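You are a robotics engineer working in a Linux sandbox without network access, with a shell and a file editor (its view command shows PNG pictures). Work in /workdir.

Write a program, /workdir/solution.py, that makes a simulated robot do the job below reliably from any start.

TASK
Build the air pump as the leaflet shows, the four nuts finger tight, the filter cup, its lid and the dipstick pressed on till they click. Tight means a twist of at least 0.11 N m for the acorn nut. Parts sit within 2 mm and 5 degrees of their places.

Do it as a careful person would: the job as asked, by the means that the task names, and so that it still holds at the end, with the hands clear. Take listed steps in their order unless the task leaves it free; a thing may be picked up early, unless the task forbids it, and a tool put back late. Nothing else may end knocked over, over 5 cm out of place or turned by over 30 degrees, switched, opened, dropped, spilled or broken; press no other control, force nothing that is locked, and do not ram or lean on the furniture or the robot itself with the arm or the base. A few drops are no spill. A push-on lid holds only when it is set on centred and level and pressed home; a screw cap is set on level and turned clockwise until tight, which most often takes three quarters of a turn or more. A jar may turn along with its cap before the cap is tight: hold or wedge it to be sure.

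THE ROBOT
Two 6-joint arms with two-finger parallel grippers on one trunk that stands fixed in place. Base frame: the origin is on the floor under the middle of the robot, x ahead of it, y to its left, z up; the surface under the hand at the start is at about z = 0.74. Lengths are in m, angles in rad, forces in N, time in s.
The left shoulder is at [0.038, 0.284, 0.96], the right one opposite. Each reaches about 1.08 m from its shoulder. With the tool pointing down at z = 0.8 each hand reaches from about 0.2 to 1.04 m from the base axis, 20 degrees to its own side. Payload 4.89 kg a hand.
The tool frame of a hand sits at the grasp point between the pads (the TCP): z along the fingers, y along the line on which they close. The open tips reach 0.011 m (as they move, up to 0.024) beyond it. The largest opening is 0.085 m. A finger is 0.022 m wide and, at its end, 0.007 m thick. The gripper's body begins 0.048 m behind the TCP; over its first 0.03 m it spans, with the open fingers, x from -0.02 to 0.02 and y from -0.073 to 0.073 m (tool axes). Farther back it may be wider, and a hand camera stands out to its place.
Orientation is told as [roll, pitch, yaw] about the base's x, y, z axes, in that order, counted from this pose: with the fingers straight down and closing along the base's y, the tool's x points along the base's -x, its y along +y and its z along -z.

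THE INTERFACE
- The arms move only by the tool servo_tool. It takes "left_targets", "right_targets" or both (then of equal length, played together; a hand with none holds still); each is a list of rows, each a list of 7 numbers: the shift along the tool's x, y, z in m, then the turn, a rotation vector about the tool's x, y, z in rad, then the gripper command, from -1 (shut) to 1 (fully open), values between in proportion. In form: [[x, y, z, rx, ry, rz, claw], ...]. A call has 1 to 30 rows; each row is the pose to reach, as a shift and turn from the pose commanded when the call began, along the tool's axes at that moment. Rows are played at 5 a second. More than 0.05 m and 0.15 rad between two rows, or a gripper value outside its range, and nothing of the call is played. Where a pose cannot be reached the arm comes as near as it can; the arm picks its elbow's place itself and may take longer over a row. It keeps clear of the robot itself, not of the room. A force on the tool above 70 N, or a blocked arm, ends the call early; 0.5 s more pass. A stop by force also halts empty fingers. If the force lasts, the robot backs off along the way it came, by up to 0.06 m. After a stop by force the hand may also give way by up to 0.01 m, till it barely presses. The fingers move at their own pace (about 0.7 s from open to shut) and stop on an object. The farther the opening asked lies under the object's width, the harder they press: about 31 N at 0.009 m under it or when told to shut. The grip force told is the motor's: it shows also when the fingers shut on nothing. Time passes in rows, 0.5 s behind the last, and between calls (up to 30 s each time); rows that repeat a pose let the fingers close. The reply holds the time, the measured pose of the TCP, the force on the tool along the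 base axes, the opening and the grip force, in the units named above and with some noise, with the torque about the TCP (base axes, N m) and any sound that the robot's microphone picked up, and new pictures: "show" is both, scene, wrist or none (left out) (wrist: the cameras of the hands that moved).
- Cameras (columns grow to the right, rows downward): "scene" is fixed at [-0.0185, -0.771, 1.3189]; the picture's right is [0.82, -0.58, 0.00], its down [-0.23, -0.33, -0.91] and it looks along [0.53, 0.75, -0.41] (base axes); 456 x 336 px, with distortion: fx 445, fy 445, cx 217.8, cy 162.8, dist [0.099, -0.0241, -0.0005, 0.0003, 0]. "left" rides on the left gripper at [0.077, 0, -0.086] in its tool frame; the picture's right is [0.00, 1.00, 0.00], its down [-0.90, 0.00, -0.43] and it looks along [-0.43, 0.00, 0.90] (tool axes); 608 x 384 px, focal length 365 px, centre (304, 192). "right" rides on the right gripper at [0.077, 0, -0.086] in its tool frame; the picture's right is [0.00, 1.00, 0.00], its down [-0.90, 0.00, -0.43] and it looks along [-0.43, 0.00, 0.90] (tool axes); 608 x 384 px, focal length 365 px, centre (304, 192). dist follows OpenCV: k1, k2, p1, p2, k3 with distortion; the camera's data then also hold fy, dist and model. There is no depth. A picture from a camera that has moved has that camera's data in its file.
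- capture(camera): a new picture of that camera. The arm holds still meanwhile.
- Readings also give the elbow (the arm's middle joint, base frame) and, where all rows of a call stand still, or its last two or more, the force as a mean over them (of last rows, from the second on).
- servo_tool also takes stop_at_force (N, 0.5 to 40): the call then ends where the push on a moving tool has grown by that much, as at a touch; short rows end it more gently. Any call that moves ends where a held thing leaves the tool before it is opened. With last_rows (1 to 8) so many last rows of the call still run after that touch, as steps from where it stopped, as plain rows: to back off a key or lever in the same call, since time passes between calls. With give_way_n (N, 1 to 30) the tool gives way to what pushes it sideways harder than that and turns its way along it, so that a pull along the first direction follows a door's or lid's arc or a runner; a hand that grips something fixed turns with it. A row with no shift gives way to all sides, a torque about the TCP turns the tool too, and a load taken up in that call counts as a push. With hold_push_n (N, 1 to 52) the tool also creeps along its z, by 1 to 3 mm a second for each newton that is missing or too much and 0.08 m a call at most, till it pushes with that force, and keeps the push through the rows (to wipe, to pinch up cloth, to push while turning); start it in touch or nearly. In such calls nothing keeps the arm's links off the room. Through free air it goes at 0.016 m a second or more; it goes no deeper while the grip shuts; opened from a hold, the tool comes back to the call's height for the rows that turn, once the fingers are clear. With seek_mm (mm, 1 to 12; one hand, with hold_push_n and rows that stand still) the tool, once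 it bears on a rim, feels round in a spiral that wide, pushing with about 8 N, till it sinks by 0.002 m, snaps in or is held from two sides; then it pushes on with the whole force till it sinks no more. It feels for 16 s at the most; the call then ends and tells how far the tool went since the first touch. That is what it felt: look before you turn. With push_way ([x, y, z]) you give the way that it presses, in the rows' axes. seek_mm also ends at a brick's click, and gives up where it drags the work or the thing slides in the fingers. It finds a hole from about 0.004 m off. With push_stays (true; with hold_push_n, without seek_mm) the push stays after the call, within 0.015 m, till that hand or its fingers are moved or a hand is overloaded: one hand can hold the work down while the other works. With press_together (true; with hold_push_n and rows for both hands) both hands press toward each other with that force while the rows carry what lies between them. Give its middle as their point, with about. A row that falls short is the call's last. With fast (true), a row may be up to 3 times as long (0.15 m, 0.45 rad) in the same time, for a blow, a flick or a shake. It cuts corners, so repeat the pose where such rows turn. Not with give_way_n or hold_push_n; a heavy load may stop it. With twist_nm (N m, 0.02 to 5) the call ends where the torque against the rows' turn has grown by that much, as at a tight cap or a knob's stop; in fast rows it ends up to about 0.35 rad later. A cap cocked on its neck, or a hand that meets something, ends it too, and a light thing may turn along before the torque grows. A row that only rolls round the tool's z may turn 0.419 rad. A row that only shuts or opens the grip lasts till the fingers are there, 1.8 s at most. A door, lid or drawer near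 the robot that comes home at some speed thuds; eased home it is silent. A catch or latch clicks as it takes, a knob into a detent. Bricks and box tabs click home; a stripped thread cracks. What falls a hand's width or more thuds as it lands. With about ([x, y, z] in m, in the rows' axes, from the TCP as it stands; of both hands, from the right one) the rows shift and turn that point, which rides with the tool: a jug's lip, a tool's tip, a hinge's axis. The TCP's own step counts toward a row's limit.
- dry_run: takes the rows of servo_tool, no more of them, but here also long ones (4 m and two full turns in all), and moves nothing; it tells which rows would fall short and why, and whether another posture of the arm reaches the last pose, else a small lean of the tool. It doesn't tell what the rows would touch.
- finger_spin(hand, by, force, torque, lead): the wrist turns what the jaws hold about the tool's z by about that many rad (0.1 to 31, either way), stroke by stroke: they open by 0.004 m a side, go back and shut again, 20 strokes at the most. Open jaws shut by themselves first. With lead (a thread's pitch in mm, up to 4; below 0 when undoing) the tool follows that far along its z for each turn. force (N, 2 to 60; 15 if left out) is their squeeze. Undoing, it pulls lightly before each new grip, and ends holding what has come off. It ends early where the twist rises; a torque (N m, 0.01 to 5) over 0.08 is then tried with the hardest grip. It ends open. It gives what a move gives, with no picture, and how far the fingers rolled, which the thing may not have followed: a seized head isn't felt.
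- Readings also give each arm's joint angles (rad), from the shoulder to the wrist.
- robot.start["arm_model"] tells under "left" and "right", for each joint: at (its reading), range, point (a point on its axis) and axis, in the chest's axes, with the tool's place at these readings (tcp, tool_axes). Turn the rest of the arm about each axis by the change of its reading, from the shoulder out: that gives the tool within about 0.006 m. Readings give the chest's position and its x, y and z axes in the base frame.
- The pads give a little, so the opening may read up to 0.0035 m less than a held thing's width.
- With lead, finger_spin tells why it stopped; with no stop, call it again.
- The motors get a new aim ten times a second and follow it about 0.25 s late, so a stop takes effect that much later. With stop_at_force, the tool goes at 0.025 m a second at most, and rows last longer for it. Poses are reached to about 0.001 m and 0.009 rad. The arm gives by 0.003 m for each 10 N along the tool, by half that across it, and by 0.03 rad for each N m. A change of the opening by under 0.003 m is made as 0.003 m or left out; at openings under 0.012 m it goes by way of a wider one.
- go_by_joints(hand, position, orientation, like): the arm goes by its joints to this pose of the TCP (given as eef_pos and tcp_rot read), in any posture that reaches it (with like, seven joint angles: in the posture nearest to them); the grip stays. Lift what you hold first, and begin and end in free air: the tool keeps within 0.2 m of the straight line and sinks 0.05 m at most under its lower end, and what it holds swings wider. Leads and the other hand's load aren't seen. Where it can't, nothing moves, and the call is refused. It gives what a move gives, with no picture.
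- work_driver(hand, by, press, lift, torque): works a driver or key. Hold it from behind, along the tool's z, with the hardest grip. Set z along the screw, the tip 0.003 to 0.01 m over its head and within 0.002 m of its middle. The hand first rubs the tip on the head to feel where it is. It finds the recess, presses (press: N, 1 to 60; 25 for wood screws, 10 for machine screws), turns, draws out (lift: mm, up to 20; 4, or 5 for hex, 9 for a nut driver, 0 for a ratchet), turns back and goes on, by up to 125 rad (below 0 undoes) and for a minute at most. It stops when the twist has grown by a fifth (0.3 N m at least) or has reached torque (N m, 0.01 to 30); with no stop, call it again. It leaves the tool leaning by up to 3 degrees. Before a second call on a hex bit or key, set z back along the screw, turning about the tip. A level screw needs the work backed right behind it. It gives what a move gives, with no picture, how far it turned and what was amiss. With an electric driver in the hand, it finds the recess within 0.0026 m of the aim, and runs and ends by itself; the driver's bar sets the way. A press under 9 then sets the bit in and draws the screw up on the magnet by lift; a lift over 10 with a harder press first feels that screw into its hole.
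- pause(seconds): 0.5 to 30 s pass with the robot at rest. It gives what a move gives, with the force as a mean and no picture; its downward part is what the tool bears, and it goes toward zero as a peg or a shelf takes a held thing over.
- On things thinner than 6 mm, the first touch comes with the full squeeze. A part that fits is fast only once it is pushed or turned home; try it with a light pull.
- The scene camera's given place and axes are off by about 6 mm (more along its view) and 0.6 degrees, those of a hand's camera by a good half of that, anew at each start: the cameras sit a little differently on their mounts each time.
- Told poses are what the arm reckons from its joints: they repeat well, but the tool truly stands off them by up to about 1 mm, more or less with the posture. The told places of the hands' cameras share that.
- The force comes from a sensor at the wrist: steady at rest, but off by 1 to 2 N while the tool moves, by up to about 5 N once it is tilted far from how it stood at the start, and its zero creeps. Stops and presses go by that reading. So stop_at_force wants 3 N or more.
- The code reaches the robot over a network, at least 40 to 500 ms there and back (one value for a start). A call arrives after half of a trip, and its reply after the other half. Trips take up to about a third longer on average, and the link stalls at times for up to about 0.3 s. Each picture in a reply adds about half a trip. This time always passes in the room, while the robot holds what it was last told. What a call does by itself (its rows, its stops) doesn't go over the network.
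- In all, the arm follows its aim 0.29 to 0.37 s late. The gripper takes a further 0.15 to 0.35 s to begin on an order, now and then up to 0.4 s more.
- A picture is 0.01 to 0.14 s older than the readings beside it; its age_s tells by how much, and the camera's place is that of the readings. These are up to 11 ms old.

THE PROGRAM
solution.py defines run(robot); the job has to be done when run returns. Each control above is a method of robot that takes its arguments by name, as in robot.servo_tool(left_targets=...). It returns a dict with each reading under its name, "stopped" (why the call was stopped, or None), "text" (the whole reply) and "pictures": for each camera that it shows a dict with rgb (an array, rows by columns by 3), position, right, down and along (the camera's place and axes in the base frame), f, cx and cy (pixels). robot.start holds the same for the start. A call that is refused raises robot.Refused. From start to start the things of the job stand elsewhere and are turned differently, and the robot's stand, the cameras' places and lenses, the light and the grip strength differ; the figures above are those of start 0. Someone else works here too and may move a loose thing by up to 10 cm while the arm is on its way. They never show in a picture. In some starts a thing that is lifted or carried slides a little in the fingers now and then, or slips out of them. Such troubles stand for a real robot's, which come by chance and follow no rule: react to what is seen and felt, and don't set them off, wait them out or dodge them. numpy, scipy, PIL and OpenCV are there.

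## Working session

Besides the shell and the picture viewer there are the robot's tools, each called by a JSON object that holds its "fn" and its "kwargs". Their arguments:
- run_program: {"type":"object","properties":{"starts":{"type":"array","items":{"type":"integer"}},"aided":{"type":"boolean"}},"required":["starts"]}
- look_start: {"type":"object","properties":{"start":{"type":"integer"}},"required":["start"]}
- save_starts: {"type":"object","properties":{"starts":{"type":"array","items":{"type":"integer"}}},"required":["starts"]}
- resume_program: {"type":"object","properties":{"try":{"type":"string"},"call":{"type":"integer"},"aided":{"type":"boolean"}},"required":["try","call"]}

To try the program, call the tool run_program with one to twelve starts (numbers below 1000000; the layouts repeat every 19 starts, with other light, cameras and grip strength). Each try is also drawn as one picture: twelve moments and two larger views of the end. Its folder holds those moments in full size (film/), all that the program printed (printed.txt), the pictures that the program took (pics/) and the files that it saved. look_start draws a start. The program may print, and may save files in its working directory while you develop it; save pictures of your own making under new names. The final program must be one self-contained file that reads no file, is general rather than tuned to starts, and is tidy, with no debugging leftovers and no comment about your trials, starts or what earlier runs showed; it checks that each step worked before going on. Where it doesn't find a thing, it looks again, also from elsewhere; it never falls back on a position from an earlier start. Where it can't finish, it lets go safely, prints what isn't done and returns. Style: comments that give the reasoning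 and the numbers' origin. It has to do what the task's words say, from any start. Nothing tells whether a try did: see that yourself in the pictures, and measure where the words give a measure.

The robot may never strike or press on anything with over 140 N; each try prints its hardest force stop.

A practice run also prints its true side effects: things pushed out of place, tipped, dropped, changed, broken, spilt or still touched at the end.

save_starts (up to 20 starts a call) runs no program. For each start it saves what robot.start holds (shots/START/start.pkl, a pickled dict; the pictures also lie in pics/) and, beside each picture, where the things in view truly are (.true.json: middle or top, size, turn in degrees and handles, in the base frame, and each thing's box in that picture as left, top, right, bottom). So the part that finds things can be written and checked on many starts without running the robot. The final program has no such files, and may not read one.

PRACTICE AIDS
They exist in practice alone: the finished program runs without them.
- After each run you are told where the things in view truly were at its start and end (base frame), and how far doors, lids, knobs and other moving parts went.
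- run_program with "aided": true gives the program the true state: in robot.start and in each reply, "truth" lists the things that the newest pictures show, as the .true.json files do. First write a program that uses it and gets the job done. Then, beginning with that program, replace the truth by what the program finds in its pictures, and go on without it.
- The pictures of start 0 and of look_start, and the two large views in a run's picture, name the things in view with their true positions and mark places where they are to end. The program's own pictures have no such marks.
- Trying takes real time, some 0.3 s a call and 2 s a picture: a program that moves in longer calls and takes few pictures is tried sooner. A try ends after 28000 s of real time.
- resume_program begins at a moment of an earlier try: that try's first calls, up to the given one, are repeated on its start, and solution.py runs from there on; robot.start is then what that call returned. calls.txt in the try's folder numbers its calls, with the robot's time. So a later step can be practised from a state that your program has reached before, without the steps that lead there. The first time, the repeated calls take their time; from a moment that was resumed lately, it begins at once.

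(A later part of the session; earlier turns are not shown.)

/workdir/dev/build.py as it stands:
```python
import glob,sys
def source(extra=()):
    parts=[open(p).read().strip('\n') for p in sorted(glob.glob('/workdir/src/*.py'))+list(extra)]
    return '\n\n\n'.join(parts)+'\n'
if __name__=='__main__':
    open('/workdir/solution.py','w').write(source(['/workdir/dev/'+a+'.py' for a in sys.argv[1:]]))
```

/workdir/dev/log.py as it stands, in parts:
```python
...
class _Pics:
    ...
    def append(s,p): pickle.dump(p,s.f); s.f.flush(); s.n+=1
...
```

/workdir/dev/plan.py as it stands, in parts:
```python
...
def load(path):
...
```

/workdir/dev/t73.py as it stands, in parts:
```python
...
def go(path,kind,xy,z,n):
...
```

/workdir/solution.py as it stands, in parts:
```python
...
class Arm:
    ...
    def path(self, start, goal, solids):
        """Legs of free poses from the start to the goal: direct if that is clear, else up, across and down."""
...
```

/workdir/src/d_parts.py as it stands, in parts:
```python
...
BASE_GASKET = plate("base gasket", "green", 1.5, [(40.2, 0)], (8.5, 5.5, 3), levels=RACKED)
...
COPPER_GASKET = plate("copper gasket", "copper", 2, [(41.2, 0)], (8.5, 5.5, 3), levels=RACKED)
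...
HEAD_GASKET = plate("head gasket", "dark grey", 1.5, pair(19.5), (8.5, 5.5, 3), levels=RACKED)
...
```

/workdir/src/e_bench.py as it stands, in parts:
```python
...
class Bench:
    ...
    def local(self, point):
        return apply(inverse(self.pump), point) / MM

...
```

View /workdir/v/a.png

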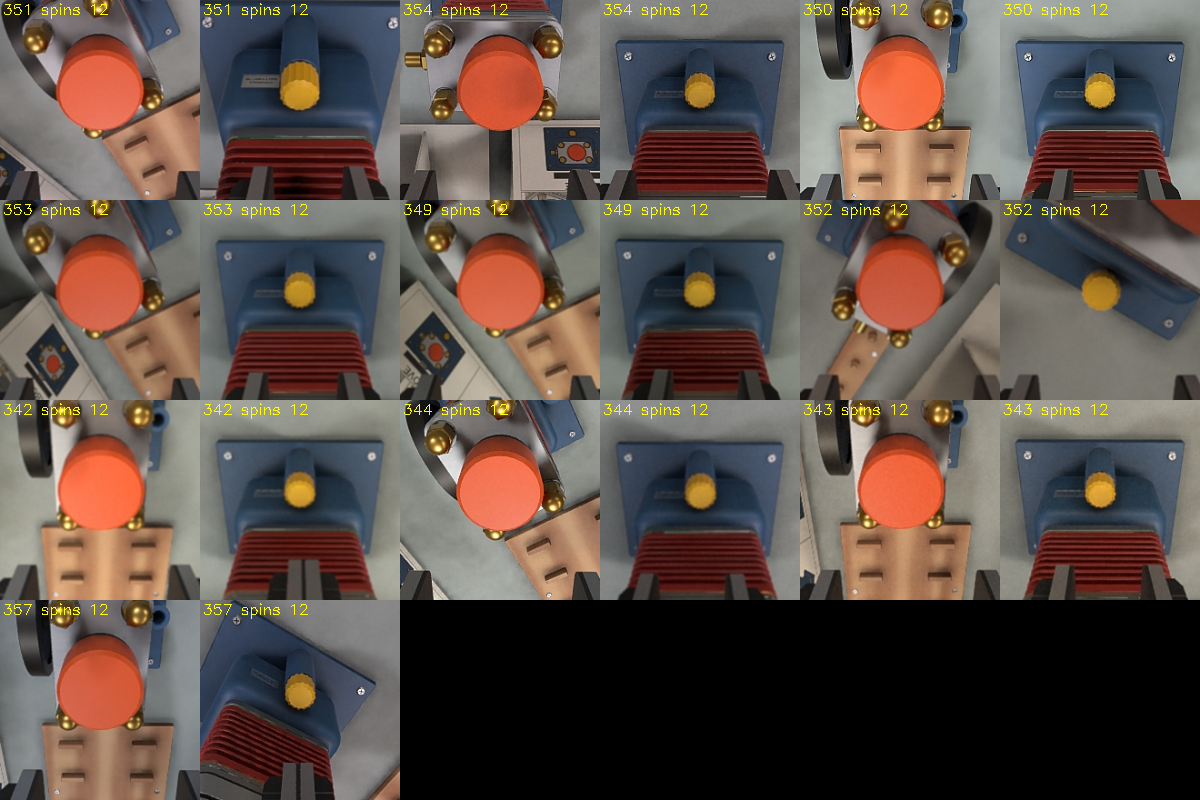

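```bash
cd /workdir/dev && cat > t74.py <<'EOF'
from t73 import *
def g(i): return go(*[('034_start331',BASE_GASKET,(-150,-320),0.05,2),('034_start334',COPPER_GASKET,(-150,-230),0.05,2),('034_start327',HEAD_GASKET,(-120,110),0.05,2),('034_start326',BASE_GASKET,(-130,100),0.05,2)][i])
if __name__=='__main__':
    j=load('/workdir/runs/034_start331/bench.pkl'); print([(p.kind.name,j.bench.local(p.waist).round()[:2]) for p in j.bench.loose if math.dist(j.bench.local(p.waist)[:2],(-120,-20))<90])
    from multiprocessing import Pool
    with Pool(2) as P:
        for r in P.imap(g,range(4)): print(r,flush=True)
EOF
OMP_NUM_THREADS=1 timeout 200 python3 t74.py; OMP_NUM_THREADS=1 timeout 370 python3 plan.py 034_start326 034_start329 034_start340 033_start320 034_start331 034_start334 | cut -c1-150
```

```text
[('finned cylinder', array([-108.,  -73.])), ('outlet valve', array([-192.,  -57.]))]
base gasket (-150, -320) r-90/8 r90/8! 3s
copper gasket (-150, -230) r-90/18 r90/18 2s
head gasket (-120, 110) r-90/8 r90/8 3s
base gasket (-130, 100) r-90/8 r90/8 2s
034_start326 [0.59 0.03]
  cpu 69 sim 639 transfers 27 rows/high [422 224]
034_start329 [0.59 0.03]
  copper gasket   seat  right  cost 5.9 open 85 ov18 pick [-36. 304.  21.] side 177 lean  4 place +12 side-180 lean 18 0.3s
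  dipstick        seat  right  cost 5.6 open 32 ov16 pick [-167. -159.   10.] side -47 lean 36 place +0 side-165 lean 54 0.2s
  NOWAY right [ 0.44 -0.1   0.82] [ 0.4 -0.1  0.8] [ 0.48  0.37  2.01  2.23  1.67 -0.56] [ 0.77  0.44  2.21  2.65  2.2  -1.56]
Trying again: the right hand has no free way.
  cpu 68 sim 665 transfers 28 rows/high [428 221]
034_start340 [ 0.59 -0.02]
  cpu 74 sim 672 transfers 29 rows/high [442 233]
033_start320 [0.49 0.03]
  dipstick        seat  right  cost 5.7 open 32 ov16 pick [ -65. -150.   10.] side -45 lean 36 place +2 side-180 lean 54 0.2s
  NOWAY right [ 0.45 -0.14  0.82] [ 0.4  -0.09  0.8 ] [0.28 0.31 2.11 2.29 1.44 0.79] [ 0.78  0.46  2.2   2.66  2.2  -1.57]
Trying again: the right hand has no free way.
  cpu 63 sim 626 transfers 27 rows/high [445 215]
034_start331 [0.54 0.08]
  acorn nut       bench left   cost 1.7 open 28 ov14 pick [106.  33.   9.] side-154 lean 18 place [-140.   45.    0.] side 161 lean 18 4.3s
  acorn nut       bench right rough cost 8.8 open 32 ov12 pick [  81. -122.    7.] side -20 lean 18 place [ -43. -187.    7.] side-135 lean 18 2.7s
  dipstick        seat  right  cost 6.0 open 32 ov16 pick [ -92. -269.   10.] side -14 lean 36 place +2 side-180 lean 54 0.2s
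  cpu 73 sim 623 transfers 27 rows/high [421 240]
034_start334 [ 0.44 -0.02]
  acorn nut       bench right rough cost 8.2 open 26 ov10 pick [   5. -210.    7.] side 147 lean 18 place [ -50. -279.    7.] side-180 lean 18 2.4s
  cpu 81 sim 733 transfers 31 rows/high [423 221]
```

```bash
cd /workdir && python3 dev/build.py && awk 'length>120' solution.py; python3 -c "import solution; print(solution.run)"; rm -rf __pycache__; cp solution.py solution_2247.bak; diff solution.py solution_2125.bak | wc -l
```

```text
<function run at 0x7fef77ef5c60>
19
```

{"fn": "run_program", "kwargs": {"starts": [369,372,388,391,373,366,374,377,367,378], "aided": false}}

```text
start 369: the program ran to its end; ended at 2127 s after 721 calls; force stops 0; side effects: none; picture: runs/036_start369/film.png
truly, at the start (base frame, m): base gasket middle [0.58, 0.278, 0.762], turned -94.0 degrees; copper gasket middle [0.483, 0.389, 0.762], turned -94.0 degrees; head gasket middle [0.583, 0.399, 0.762], turned -87.0 degrees; valve plate middle [0.485, 0.277, 0.765], turned -90.0 degrees; finned cylinder middle [0.433, 0.006, 0.77], turned 100.0 degrees; intake valve middle [0.393, -0.139, 0.748], turned 38.0 degrees; outlet valve middle [0.348, 0.022, 0.748], turned -22.0 degrees; cylinder head middle [0.389, 0.364, 0.756], turned 67.0 degrees; stud washer middle [0.585, -0.065, 0.76], turned -90.0 degrees; stud washer middle [0.584, -0.131, 0.75], turned -88.0 degrees; stud washer middle [0.585, -0.165, 0.76], turned -90.0 degrees; stud washer middle [0.585, -0.215, 0.76], turned -90.0 degrees; filter element middle [0.597, -0.318, 0.751], turned -146.0 degrees; acorn nut middle [0.506, -0.257, 0.747], turned -21.0 degrees; acorn nut middle [0.621, -0.042, 0.747], turned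 -21.0 degrees; acorn nut middle [0.646, 0.116, 0.747], turned -161.0 degrees
truly, at the end (base frame, m): copper gasket middle [0.54, 0.08, 0.887], turned -90.0 degrees; head gasket middle [0.54, 0.08, 0.897], turned -90.0 degrees; valve plate middle [0.54, 0.08, 0.892], turned -90.0 degrees; finned cylinder middle [0.54, 0.08, 0.856], turned 90.0 degrees; cylinder head middle [0.54, 0.072, 0.914], turned -90.0 degrees; stud washer middle [0.521, 0.111, 0.924], turned -78.0 degrees; acorn nut middle [0.521, 0.111, 0.936], turned 39.0 degrees; acorn nut middle [0.56, 0.049, 0.936], turned 156.0 degrees; acorn nut middle [0.521, 0.049, 0.936], turned 167.0 degrees; filter cup middle [0.54, 0.084, 0.933], turned 46.0 degrees; filter lid middle [0.54, 0.084, 0.947], turned 69.0 degrees; oil dipstick middle [0.488, 0.08, 0.789], turned 176.0 degrees; rotor vane middle [0.46, -0.621, 0.762], turned 0.0 degrees; rotor vane middle [0.46, -0.585, 0.762], turned 0.0 degrees; cylinder liner middle [0.58, -0.735, 0.758], turned -50.0 degrees; end plate middle [0.58, -0.62, 0.747], turned -115.0 degrees
Trying again: the fingers did not close on the washer.
Trying again: the right hand was stopped: stopped in row 1 (right hand): the held thing left the tool; the commanded pose is now the measured one.
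Trying again: the right hand was stopped: stopped in row 1 (right hand): the held thing left the tool; the commanded pose is now the measured one.
Trying again: a finger met something over the acorn nut.
Trying again: the fingers did not close on the acorn nut.
Trying again: a finger met something over the acorn nut.
The pump is built.

start 372: the program ran to its end; ended at 2148 s after 750 calls; force stops 0; side effects: none; picture: runs/036_start372/film.png
truly, at the start (base frame, m): base gasket middle [0.481, 0.178, 0.762], turned -100.0 degrees; copper gasket middle [0.395, 0.294, 0.762], turned -74.0 degrees; head gasket middle [0.48, 0.292, 0.762], turned -90.0 degrees; valve plate middle [0.385, 0.177, 0.765], turned -90.0 degrees; finned cylinder middle [0.301, 0.06, 0.77], turned 135.0 degrees; outlet valve middle [0.355, -0.311, 0.748], turned -102.0 degrees; cylinder head middle [0.284, 0.355, 0.756], turned -88.0 degrees; filter element middle [0.493, -0.105, 0.751], turned -88.0 degrees; acorn nut middle [0.38, -0.208, 0.747], turned -19.0 degrees; acorn nut middle [0.445, -0.231, 0.747], turned 148.0 degrees; acorn nut middle [0.257, -0.03, 0.747], turned 76.0 degrees; filter cup middle [0.493, 0.083, 0.749], turned -32.0 degrees; filter lid middle [0.371, -0.393, 0.754], turned -106.0 degrees; oil dipstick middle [0.298, -0.128, 0.75], turned -15.0 degrees; pump leaflet middle [0.659, 0.232, 0.873], turned -94.0 degrees; gear leaflet middle [0.676, -0.24, 0.873], turned 90.0 degrees
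truly, at the end (base frame, m): base gasket middle [0.44, -0.02, 0.826], turned -90.0 degrees; copper gasket middle [0.44, -0.02, 0.887], turned -90.0 degrees; head gasket middle [0.44, -0.019, 0.897], turned -90.0 degrees; valve plate middle [0.44, -0.02, 0.892], turned -90.0 degrees; finned cylinder middle [0.44, -0.02, 0.856], turned 90.0 degrees; cylinder head middle [0.441, -0.029, 0.914], turned -90.0 degrees; acorn nut middle [0.46, 0.011, 0.936], turned 167.0 degrees; acorn nut middle [0.42, -0.051, 0.936], turned -131.0 degrees; acorn nut middle [0.421, 0.011, 0.936], turned -140.0 degrees; filter cup middle [0.441, -0.016, 0.933], turned -17.0 degrees; filter lid middle [0.441, -0.016, 0.947], turned -32.0 degrees; oil dipstick middle [0.388, -0.02, 0.789], turned -116.0 degrees; rotor vane middle [0.36, -0.685, 0.762], turned 0.0 degrees; rotor vane middle [0.36, -0.721, 0.762], turned 0.0 degrees; end plate middle [0.48, -0.72, 0.747], turned -115.0 degrees; cylinder liner middle [0.48, -0.835, 0.758], turned -50.0 degrees
Trying again: the fingers did not close on the washer.
Trying again: the fingers did not close on the washer.
Trying again: the acorn nut is not where it was.
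Trying again: the right hand was stopped: stopped in row 5 (right hand): the held thing left the tool; the commanded pose is now the measured one.
Trying again: the filter element is not where it was.
Trying again: the right hand was stopped: stopped in row 15 (right hand): the held thing left the tool; the commanded pose is now the measured one.
The pump is built.

start 388: the program ran to its end; ended at 2690 s after 911 calls; force stops 0; side effects: none; picture: runs/036_start388/film.png
truly, at the start (base frame, m): base gasket middle [0.58, 0.278, 0.762], turned -94.0 degrees; copper gasket middle [0.483, 0.389, 0.762], turned -94.0 degrees; head gasket middle [0.583, 0.399, 0.762], turned -87.0 degrees; valve plate middle [0.485, 0.277, 0.765], turned -90.0 degrees; finned cylinder middle [0.433, 0.006, 0.77], turned 100.0 degrees; intake valve middle [0.393, -0.139, 0.748], turned 38.0 degrees; outlet valve middle [0.348, 0.022, 0.748], turned -22.0 degrees; cylinder head middle [0.389, 0.364, 0.756], turned 67.0 degrees; stud washer middle [0.585, -0.065, 0.76], turned -90.0 degrees; stud washer middle [0.584, -0.131, 0.75], turned -88.0 degrees; stud washer middle [0.585, -0.165, 0.76], turned -90.0 degrees; stud washer middle [0.585, -0.215, 0.76], turned -90.0 degrees; filter element middle [0.597, -0.318, 0.751], turned -146.0 degrees; acorn nut middle [0.506, -0.257, 0.747], turned -21.0 degrees; acorn nut middle [0.621, -0.042, 0.747], turned -21.0 degrees; acorn nut middle [0.646, 0.116, 0.747], turned -161.0 degrees
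truly, at the end (base frame, m): base gasket middle [0.54, 0.08, 0.826], turned -90.0 degrees; valve plate middle [0.54, 0.08, 0.892], turned -89.0 degrees; finned cylinder middle [0.54, 0.08, 0.856], turned 90.0 degrees; cylinder head middle [0.54, 0.071, 0.914], turned -90.0 degrees; acorn nut middle [0.521, 0.049, 0.936], turned 44.0 degrees; acorn nut middle [0.521, 0.111, 0.936], turned 98.0 degrees; acorn nut middle [0.56, 0.049, 0.936], turned 155.0 degrees; filter cup middle [0.54, 0.084, 0.933], turned -59.0 degrees; filter lid middle [0.54, 0.084, 0.947], turned 69.0 degrees; oil dipstick middle [0.488, 0.08, 0.789], turned -125.0 degrees; rotor vane middle [0.46, -0.621, 0.762], turned 0.0 degrees; rotor vane middle [0.46, -0.585, 0.762], turned 0.0 degrees; cylinder liner middle [0.58, -0.735, 0.758], turned -50.0 degrees; end plate middle [0.58, -0.62, 0.747], turned -115.0 degrees
Trying again: the acorn nut is not where it was.
Trying again: the washer does not go onto its seat.
Trying again: the fingers did not close on the washer.
Trying again: the fingers did not close on the washer.
Trying again: the fingers did not close on the washer.
Trying again: the right hand was stopped: stopped in row 2 (right hand): the held thing left the tool; the commanded pose is now the measured one.
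Trying again: the fingers did not close on the washer.
Trying again: the fingers did not close on the washer.
Trying again: the fingers did not close on the washer.
Trying again: the right hand was stopped: stopped in row 4 (right hand): the held thing left the tool; the commanded pose is now the measured one.
Trying again: the fingers did not close on the acorn nut.
Trying again: a finger met something over the acorn nut.
Trying again: the acorn nut does not get down to the bench.
Trying again: the left hand was stopped: stopped in row 20 (left hand): the held thing left the tool; the commanded pose is now the measured one.
Trying again: the left hand was stopped: stopped in row 1 (left hand): the held thing left the tool; the commanded pose is now the measured one.
Trying again: the right hand was stopped: stopped in row 9 (right hand): the held thing left the tool; the commanded pose is now the measured one.
Trying again: the left hand has no free way.
The pump is built.

start 391: the program ran to its end; ended at 2037 s after 721 calls; force stops 0; side effects: none; picture: runs/036_start391/film.png
truly, at the start (base frame, m): base gasket middle [0.481, 0.178, 0.762], turned -100.0 degrees; copper gasket middle [0.395, 0.294, 0.762], turned -74.0 degrees; head gasket middle [0.48, 0.292, 0.762], turned -90.0 degrees; valve plate middle [0.385, 0.177, 0.765], turned -90.0 degrees; finned cylinder middle [0.301, 0.06, 0.77], turned 135.0 degrees; intake valve middle [0.272, -0.142, 0.748], turned 162.0 degrees; outlet valve middle [0.355, -0.311, 0.748], turned -102.0 degrees; cylinder head middle [0.284, 0.355, 0.756], turned -88.0 degrees; stud washer middle [0.485, -0.165, 0.76], turned -90.0 degrees; stud washer middle [0.486, -0.23, 0.75], turned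 -93.0 degrees; stud washer middle [0.485, -0.265, 0.76], turned -90.0 degrees; stud washer middle [0.485, -0.315, 0.76], turned -90.0 degrees; filter element middle [0.493, -0.105, 0.751], turned -88.0 degrees; acorn nut middle [0.38, -0.208, 0.747], turned -19.0 degrees; acorn nut middle [0.445, -0.231, 0.747], turned 148.0 degrees; acorn nut middle [0.394, -0.118, 0.747], turned -71.0 degrees
truly, at the end (base frame, m): head gasket middle [0.44, -0.02, 0.897], turned -90.0 degrees; valve plate middle [0.44, -0.02, 0.892], turned -90.0 degrees; finned cylinder middle [0.44, -0.02, 0.856], turned 90.0 degrees; cylinder head middle [0.44, -0.028, 0.914], turned -90.0 degrees; stud washer middle [0.459, 0.011, 0.924], turned -72.0 degrees; stud washer middle [0.42, 0.011, 0.924], turned -72.0 degrees; stud washer middle [0.42, -0.051, 0.924], turned -60.0 degrees; stud washer middle [0.459, -0.051, 0.924], turned -57.0 degrees; filter element middle [0.44, -0.016, 0.944], turned -88.0 degrees; acorn nut middle [0.46, 0.011, 0.936], turned -136.0 degrees; acorn nut middle [0.42, -0.051, 0.936], turned -139.0 degrees; acorn nut middle [0.459, -0.051, 0.936], turned 153.0 degrees; acorn nut middle [0.421, 0.011, 0.936], turned -24.0 degrees; filter cup middle [0.44, -0.016, 0.933], turned -47.0 degrees; filter lid middle [0.44, -0.016, 0.947], turned -16.0 degrees; oil dipstick middle [0.388, -0.02, 0.789], turned -168.0 degrees
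Trying again: the cylinder head is not where it was.
Trying again: the fingers did not close on the washer.
Trying again: the fingers did not close on the washer.
Trying again: the fingers did not close on the washer.
Trying again: the right hand was stopped: stopped in row 7 (right hand): the held thing left the tool; the commanded pose is now the measured one.
The pump is built.

start 373: the program ran to its end; ended at 2259 s after 707 calls; force stops 0; side effects: none; picture: runs/036_start373/film.png
truly, at the start (base frame, m): base gasket middle [0.83, 0.427, 0.762], turned -90.0 degrees; copper gasket middle [0.735, 0.542, 0.762], turned -90.0 degrees; head gasket middle [0.836, 0.535, 0.762], turned -94.0 degrees; valve plate middle [0.746, 0.437, 0.765], turned -76.0 degrees; finned cylinder middle [0.683, 0.189, 0.77], turned -97.0 degrees; intake valve middle [0.669, 0.098, 0.748], turned 58.0 degrees; outlet valve middle [0.782, 0.347, 0.748], turned -71.0 degrees; cylinder head middle [0.668, 0.655, 0.756], turned 36.0 degrees; stud washer middle [0.835, 0.085, 0.76], turned -90.0 degrees; stud washer middle [0.835, 0.035, 0.76], turned -90.0 degrees; stud washer middle [0.835, -0.015, 0.76], turned -90.0 degrees; stud washer middle [0.835, -0.065, 0.76], turned -90.0 degrees; filter element middle [0.886, 0.19, 0.751], turned -45.0 degrees; acorn nut middle [0.882, 0.302, 0.747], turned 114.0 degrees; acorn nut middle [0.638, 0.323, 0.747], turned 81.0 degrees; acorn nut middle [0.618, 0.147, 0.747], turned -117.0 degrees
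truly, at the end (base frame, m): base gasket middle [0.79, 0.23, 0.826], turned -91.0 degrees; copper gasket middle [0.791, 0.23, 0.887], turned -90.0 degrees; head gasket middle [0.791, 0.23, 0.897], turned -90.0 degrees; valve plate middle [0.791, 0.23, 0.892], turned -90.0 degrees; finned cylinder middle [0.79, 0.23, 0.856], turned -90.0 degrees; cylinder head middle [0.791, 0.222, 0.914], turned -90.0 degrees; filter lid middle [0.791, 0.234, 0.947], turned 60.0 degrees; oil dipstick middle [0.738, 0.23, 0.789], turned -168.0 degrees
Trying again: the acorn nut is not where it was.
Trying again: the acorn nut does not go onto its seat.
Trying again: the left hand was stopped: stopped in row 1 (left hand): the held thing left the tool; the commanded pose is now the measured one.
Trying again: the dipstick is not where it was.
The pump is built.

start 366: the program ran to its end; ended at 1777 s after 610 calls; force stops 0; side effects: none; picture: runs/036_start366/film.png
truly, at the start (base frame, m): base gasket middle [0.533, 0.271, 0.762], turned -90.0 degrees; copper gasket middle [0.439, 0.396, 0.762], turned -90.0 degrees; head gasket middle [0.537, 0.392, 0.762], turned -92.0 degrees; valve plate middle [0.437, 0.282, 0.765], turned -87.0 degrees; finned cylinder middle [0.306, 0.163, 0.77], turned -171.0 degrees; intake valve middle [0.583, -0.113, 0.748], turned -121.0 degrees; outlet valve middle [0.367, -0.215, 0.748], turned 93.0 degrees; cylinder head middle [0.335, 0.385, 0.756], turned -55.0 degrees; stud washer middle [0.535, -0.065, 0.76], turned -90.0 degrees; stud washer middle [0.535, -0.115, 0.76], turned -90.0 degrees; stud washer middle [0.535, -0.165, 0.76], turned -90.0 degrees; stud washer middle [0.535, -0.215, 0.76],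 turned -90.0 degrees; filter element middle [0.469, -0.196, 0.751], turned -33.0 degrees; acorn nut middle [0.442, 0.173, 0.747], turned -168.0 degrees; acorn nut middle [0.616, 0.169, 0.747], turned -136.0 degrees; acorn nut middle [0.372, -0.15, 0.747], turned 108.0 degrees
truly, at the end (base frame, m): base gasket middle [0.491, 0.08, 0.826], turned -90.0 degrees; copper gasket middle [0.489, 0.08, 0.887], turned -90.0 degrees; head gasket middle [0.49, 0.08, 0.897], turned -90.0 degrees; valve plate middle [0.489, 0.08, 0.892], turned -90.0 degrees; finned cylinder middle [0.49, 0.08, 0.856], turned -90.0 degrees; cylinder head middle [0.49, 0.072, 0.914], turned -90.0 degrees; stud washer middle [0.509, 0.111, 0.924], turned -87.0 degrees; stud washer middle [0.509, 0.048, 0.924], turned -77.0 degrees; stud washer middle [0.471, 0.111, 0.924], turned -72.0 degrees; stud washer middle [0.47, 0.049, 0.924], turned -75.0 degrees; filter element middle [0.49, 0.084, 0.944], turned 27.0 degrees; acorn nut middle [0.471, 0.111, 0.936], turned -81.0 degrees; acorn nut middle [0.51, 0.049, 0.936], turned -85.0 degrees; acorn nut middle [0.471, 0.049, 0.936], turned 102.0 degrees; acorn nut middle [0.51, 0.111, 0.936], turned -72.0 degrees; filter cup middle [0.49, 0.084, 0.933], turned 98.0 degrees
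Trying again: the left hand fell short.
The pump is built.

start 374: the program ran to its end; ended at 1791 s after 594 calls; force stops 0; side effects: none; picture: runs/036_start374/film.png
truly, at the start (base frame, m): base gasket middle [0.63, 0.177, 0.762], turned -90.0 degrees; copper gasket middle [0.535, 0.292, 0.762], turned -90.0 degrees; head gasket middle [0.636, 0.291, 0.762], turned -89.0 degrees; valve plate middle [0.545, 0.175, 0.765], turned -85.0 degrees; finned cylinder middle [0.458, 0.008, 0.77], turned -107.0 degrees; intake valve middle [0.487, -0.12, 0.748], turned -68.0 degrees; outlet valve middle [0.452, -0.365, 0.748], turned -27.0 degrees; cylinder head middle [0.453, 0.229, 0.756], turned -87.0 degrees; stud washer middle [0.635, -0.165, 0.76], turned -90.0 degrees; stud washer middle [0.635, -0.215, 0.76], turned -90.0 degrees; stud washer middle [0.635, -0.265, 0.76], turned -90.0 degrees; stud washer middle [0.635, -0.315, 0.76], turned -90.0 degrees; filter element middle [0.55, -0.3, 0.751], turned 131.0 degrees; acorn nut middle [0.472, 0.132, 0.747], turned -55.0 degrees; acorn nut middle [0.569, -0.19, 0.747], turned 78.0 degrees; acorn nut middle [0.399, -0.121, 0.747], turned -119.0 degrees
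truly, at the end (base frame, m): base gasket middle [0.59, -0.02, 0.826], turned -90.0 degrees; head gasket middle [0.591, -0.02, 0.897], turned -90.0 degrees; valve plate middle [0.59, -0.02, 0.892], turned -90.0 degrees; finned cylinder middle [0.59, -0.02, 0.856], turned -90.0 degrees; cylinder head middle [0.59, -0.028, 0.914], turned -90.0 degrees; stud washer middle [0.609, 0.011, 0.924], turned -59.0 degrees; stud washer middle [0.571, -0.051, 0.924], turned -75.0 degrees; stud washer middle [0.609, -0.051, 0.924], turned -78.0 degrees; stud washer middle [0.571, 0.011, 0.924], turned -56.0 degrees; filter element middle [0.591, -0.016, 0.944], turned 101.0 degrees; acorn nut middle [0.57, -0.051, 0.936], turned 166.0 degrees; acorn nut middle [0.57, 0.011, 0.936], turned 157.0 degrees; acorn nut middle [0.61, -0.051, 0.936], turned 155.0 degrees; acorn nut middle [0.609, 0.011, 0.936], turned 167.0 degrees; filter cup middle [0.591, -0.016, 0.933], turned 57.0 degrees; filter lid middle [0.591, -0.016, 0.947], turned -81.0 degrees
Trying again: the right hand was stopped: stopped in row 4 (right hand): the held thing left the tool; the commanded pose is now the measured one.
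The pump is built.

start 377: the program ran to its end; ended at 1947 s after 624 calls; force stops 0; side effects: none; picture: runs/036_start377/film.png
truly, at the start (base frame, m): base gasket middle [0.529, 0.228, 0.762], turned -95.0 degrees; copper gasket middle [0.439, 0.344, 0.762], turned -106.0 degrees; head gasket middle [0.532, 0.347, 0.762], turned -85.0 degrees; valve plate middle [0.453, 0.226, 0.764], turned -91.0 degrees; finned cylinder middle [0.381, 0.113, 0.77], turned -33.0 degrees; intake valve middle [0.579, -0.084, 0.748], turned 63.0 degrees; outlet valve middle [0.592, -0.178, 0.748], turned 53.0 degrees; cylinder head middle [0.333, 0.38, 0.756], turned 119.0 degrees; stud washer middle [0.535, -0.115, 0.76], turned -90.0 degrees; stud washer middle [0.535, -0.165, 0.76], turned -90.0 degrees; stud washer middle [0.535, -0.215, 0.76], turned -90.0 degrees; stud washer middle [0.535, -0.265, 0.76], turned -90.0 degrees; filter element middle [0.43, -0.059, 0.751], turned 82.0 degrees; acorn nut middle [0.547, -0.368, 0.747], turned 73.0 degrees; acorn nut middle [0.296, -0.254, 0.747], turned -156.0 degrees; acorn nut middle [0.341, -0.074, 0.747], turned 52.0 degrees
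truly, at the end (base frame, m): base gasket middle [0.49, 0.03, 0.826], turned -90.0 degrees; copper gasket middle [0.49, 0.03, 0.887], turned -90.0 degrees; head gasket middle [0.49, 0.03, 0.897], turned -90.0 degrees; valve plate middle [0.49, 0.03, 0.892], turned -90.0 degrees; finned cylinder middle [0.49, 0.03, 0.856], turned -90.0 degrees; cylinder head middle [0.49, 0.022, 0.914], turned -90.0 degrees; stud washer middle [0.51, 0.062, 0.924], turned -87.0 degrees; stud washer middle [0.47, -0.001, 0.924], turned -72.0 degrees; stud washer middle [0.509, -0.001, 0.924], turned -75.0 degrees; stud washer middle [0.47, 0.061, 0.924], turned -71.0 degrees; filter element middle [0.491, 0.035, 0.944], turned 97.0 degrees; acorn nut middle [0.471, 0.061, 0.936], turned 155.0 degrees; acorn nut middle [0.509, 0.061, 0.936], turned -139.0 degrees; acorn nut middle [0.47, -0.001, 0.936], turned 164.0 degrees; acorn nut middle [0.509, -0.001, 0.936], turned 156.0 degrees; filter cup middle [0.49, 0.034, 0.933], turned 36.0 degrees
Trying again: the right hand has no free way.
The pump is built.

start 367: the program ran to its end; ended at 2151 s after 685 calls; force stops 0; side effects: none; picture: runs/036_start367/film.png
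truly, at the start (base frame, m): base gasket middle [0.63, 0.227, 0.762], turned -90.0 degrees; copper gasket middle [0.554, 0.334, 0.761], turned -93.0 degrees; head gasket middle [0.63, 0.342, 0.762], turned -90.0 degrees; valve plate middle [0.537, 0.221, 0.765], turned -97.0 degrees; finned cylinder middle [0.428, 0.049, 0.77], turned -74.0 degrees; intake valve middle [0.702, -0.145, 0.748], turned 45.0 degrees; outlet valve middle [0.513, 0.034, 0.748], turned 68.0 degrees; cylinder head middle [0.435, 0.224, 0.756], turned -122.0 degrees; stud washer middle [0.635, -0.115, 0.76], turned -90.0 degrees; stud washer middle [0.635, -0.165, 0.76], turned -90.0 degrees; stud washer middle [0.635, -0.215, 0.76], turned -90.0 degrees; stud washer middle [0.635, -0.265, 0.76], turned -90.0 degrees; filter element middle [0.566, -0.265, 0.751], turned -3.0 degrees; acorn nut middle [0.595, 0.109, 0.747], turned 73.0 degrees; acorn nut middle [0.389, -0.071, 0.747], turned 12.0 degrees; acorn nut middle [0.523, -0.107, 0.747], turned 87.0 degrees
truly, at the end (base frame, m): base gasket middle [0.59, 0.03, 0.826], turned -90.0 degrees; copper gasket middle [0.59, 0.03, 0.887], turned -90.0 degrees; head gasket middle [0.59, 0.03, 0.897], turned -90.0 degrees; valve plate middle [0.591, 0.03, 0.892], turned -90.0 degrees; finned cylinder middle [0.59, 0.03, 0.856], turned -90.0 degrees; cylinder head middle [0.59, 0.021, 0.914], turned -90.0 degrees; stud washer middle [0.609, -0.001, 0.924], turned -86.0 degrees; stud washer middle [0.57, 0.061, 0.924], turned -77.0 degrees; stud washer middle [0.609, 0.061, 0.924], turned -76.0 degrees; stud washer middle [0.57, -0.001, 0.924], turned -72.0 degrees; filter element middle [0.591, 0.034, 0.944], turned 72.0 degrees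; acorn nut middle [0.571, 0.061, 0.936], turned 156.0 degrees; acorn nut middle [0.609, -0.001, 0.936], turned -146.0 degrees; acorn nut middle [0.57, -0.001, 0.936], turned 164.0 degrees; acorn nut middle [0.61, 0.061, 0.936], turned 159.0 degrees; filter cup middle [0.59, 0.034, 0.933], turned -120.0 degrees
Trying again: the acorn nut does not get down to the bench.
Trying again: the right hand was stopped: stopped in row 8 (right hand): the held thing left the tool; the commanded pose is now the measured one.
Trying again: the right hand has no free way.
Trying again: the right hand has no free way.
The pump is built.

start 378: the program ran to its end; ended at 1872 s after 651 calls; force stops 0; side effects: none; picture: runs/036_start378/film.png
truly, at the start (base frame, m): base gasket middle [0.63, 0.177, 0.762], turned -90.0 degrees; copper gasket middle [0.554, 0.299, 0.76], turned -89.0 degrees; head gasket middle [0.63, 0.292, 0.762], turned -90.0 degrees; valve plate middle [0.555, 0.174, 0.764], turned -88.0 degrees; finned cylinder middle [0.453, 0.08, 0.77], turned 100.0 degrees; intake valve middle [0.588, -0.167, 0.748], turned -109.0 degrees; outlet valve middle [0.449, -0.245, 0.748], turned -163.0 degrees; cylinder head middle [0.425, 0.313, 0.756], turned 105.0 degrees; stud washer middle [0.635, -0.165, 0.76], turned -90.0 degrees; stud washer middle [0.635, -0.215, 0.76], turned -90.0 degrees; stud washer middle [0.635, -0.265, 0.76], turned -90.0 degrees; stud washer middle [0.635, -0.315, 0.76], turned -90.0 degrees; filter element middle [0.62, -0.492, 0.751], turned 12.0 degrees; acorn nut middle [0.602, 0.069, 0.747], turned 16.0 degrees; acorn nut middle [0.681, -0.285, 0.747], turned 149.0 degrees; acorn nut middle [0.41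, -0.312, 0.747], turned -78.0 degrees
truly, at the end (base frame, m): base gasket middle [0.59, -0.021, 0.826], turned -90.0 degrees; copper gasket middle [0.59, -0.02, 0.887], turned -91.0 degrees; head gasket middle [0.59, -0.02, 0.897], turned -90.0 degrees; valve plate middle [0.59, -0.02, 0.892], turned -91.0 degrees; finned cylinder middle [0.59, -0.02, 0.856], turned 90.0 degrees; cylinder head middle [0.59, -0.028, 0.914], turned -90.0 degrees; stud washer middle [0.609, 0.01, 0.924], turned -85.0 degrees; stud washer middle [0.57, -0.051, 0.924], turned -71.0 degrees; stud washer middle [0.609, -0.051, 0.924], turned -43.0 degrees; stud washer middle [0.571, 0.011, 0.924], turned -57.0 degrees; filter element middle [0.59, -0.016, 0.944], turned 118.0 degrees; acorn nut middle [0.571, 0.011, 0.936], turned 98.0 degrees; acorn nut middle [0.609, -0.051, 0.936], turned 36.0 degrees; acorn nut middle [0.57, -0.051, 0.936], turned 165.0 degrees; acorn nut middle [0.61, 0.011, 0.936], turned 165.0 degrees; filter cup middle [0.59, -0.016, 0.933], turned 102.0 degrees
The pump is built.
```

```bash
cd /workdir && cmp solution.py runs/036_start369/solution.py && echo same && python3 - <<'EOF'
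import cv2,json,numpy as np,glob,os
P={369:(.54,.08),372:(.44,-.02),388:(.54,.08),391:(.44,-.02),373:(.79,.23),366:(.49,.08),374:(.59,-.02),377:(.49,.03),367:(.59,.03),378:(.59,-.02)}
ims=[]
for s,p in P.items():
    d='runs/036_start%d/'%s; fs=sorted(glob.glob(d+'pics/*.json'),key=lambda f:int(os.path.basename(f).split('_')[0]))
    spins=sum('finger_spin' in l for l in open(d+'calls.txt'))
    for tgt in (np.array([p[0],p[1]+.004,.955]),np.array([p[0],p[1]+.004,.962]),np.array([p[0]-.052,p[1],.818])):
        hits=[]
        for f in fs[::-1]:
            c=json.load(open(f)); R=np.array([c['right'],c['down'],c['along']]); q=R@(tgt-c['position']); u,v=q[:2]/q[2]*c['f']+(304,192)
            if 0<q[2]<.3 and abs(u-304)<12 and abs(v-155)<14: hits.append(f)
        f=hits[1] if tgt[2]==.955 else hits[0]
        im=cv2.imread(f[:-4]+'png'); t=cv2.resize(im[30:290,174:434],(220,220)); cv2.putText(t,'%d spins %d'%(s,spins),(2,14),0,.5,(0,255,255),1); ims.append(t)
cv2.imwrite('v/a.png',np.vstack([np.hstack(ims[i:i+6]) for i in range(0,30,6)]))
EOF
cat runs/036_*/printed.txt | sed 's/the \(left\|right\) hand/hand/; s/stopped in row.*hand): //' | cut -c1-80 | sort | uniq -c | sort -rn; grep -l "left the tool\|slipped" runs/036_*/printed.txt | wc -l
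```

```text
same
     13 Trying again: hand was stopped: the held thing left the tool; the commanded pose
     12 Trying again: the fingers did not close on the washer.
     10 The pump is built.
      4 Trying again: hand has no free way.
      3 Trying again: the acorn nut is not where it was.
      3 Trying again: a finger met something over the acorn nut.
      2 Trying again: the fingers did not close on the acorn nut.
      2 Trying again: the acorn nut does not get down to the bench.
      1 Trying again: the washer does not go onto its seat.
      1 Trying again: the filter element is not where it was.
      1 Trying again: the dipstick is not where it was.
      1 Trying again: the cylinder head is not where it was.
      1 Trying again: the acorn nut does not go onto its seat.
      1 Trying again: hand fell short.
7
```

View /workdir/v/a.png

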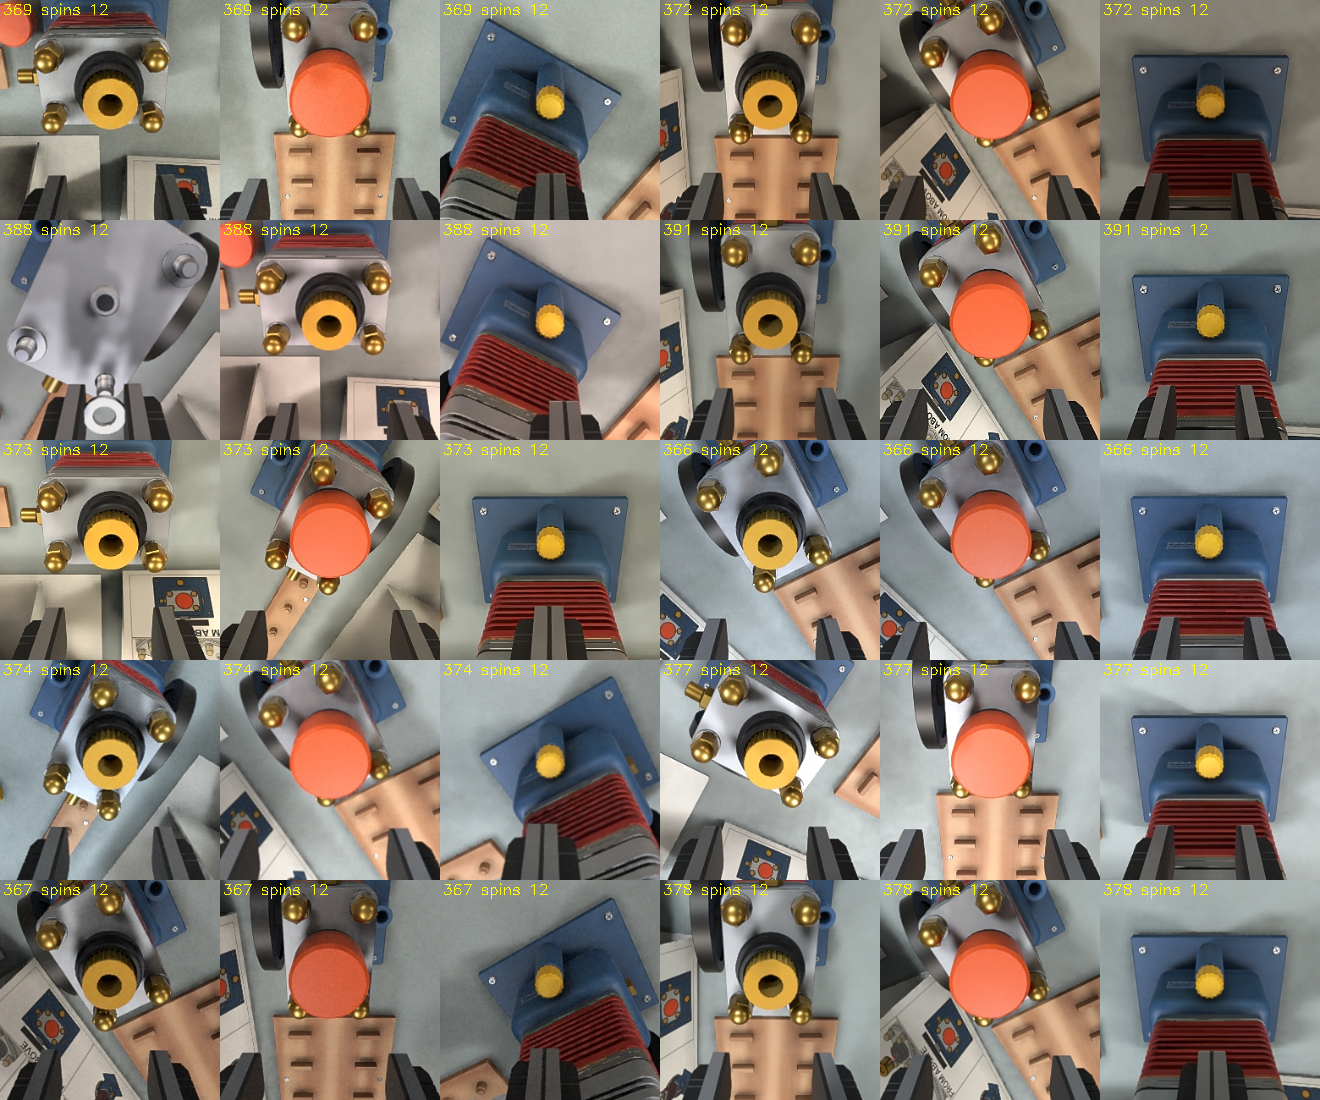

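```bash
cd /workdir && ls runs | head -4; for d in $(ls -d runs/00[12]*); do wc -l $d/solution.py; head -c 300 $d/printed.txt; echo; done; cmp solution.py solution_2247.bak && echo "final = tested"
```

```text
002_start0
003_start0
004_start0
005_start0
44 runs/002_start0/solution.py
[0.64254853 0.36       1.04796301] [ 0.         -0.26179939  0.        ] [0.6424, 0.3601, 1.0482] [-0.002, -0.259, -0.001]
taken
dict_keys(['stopped', 'text', 'taken', 'truth', 'pictures'])

final = tested
```

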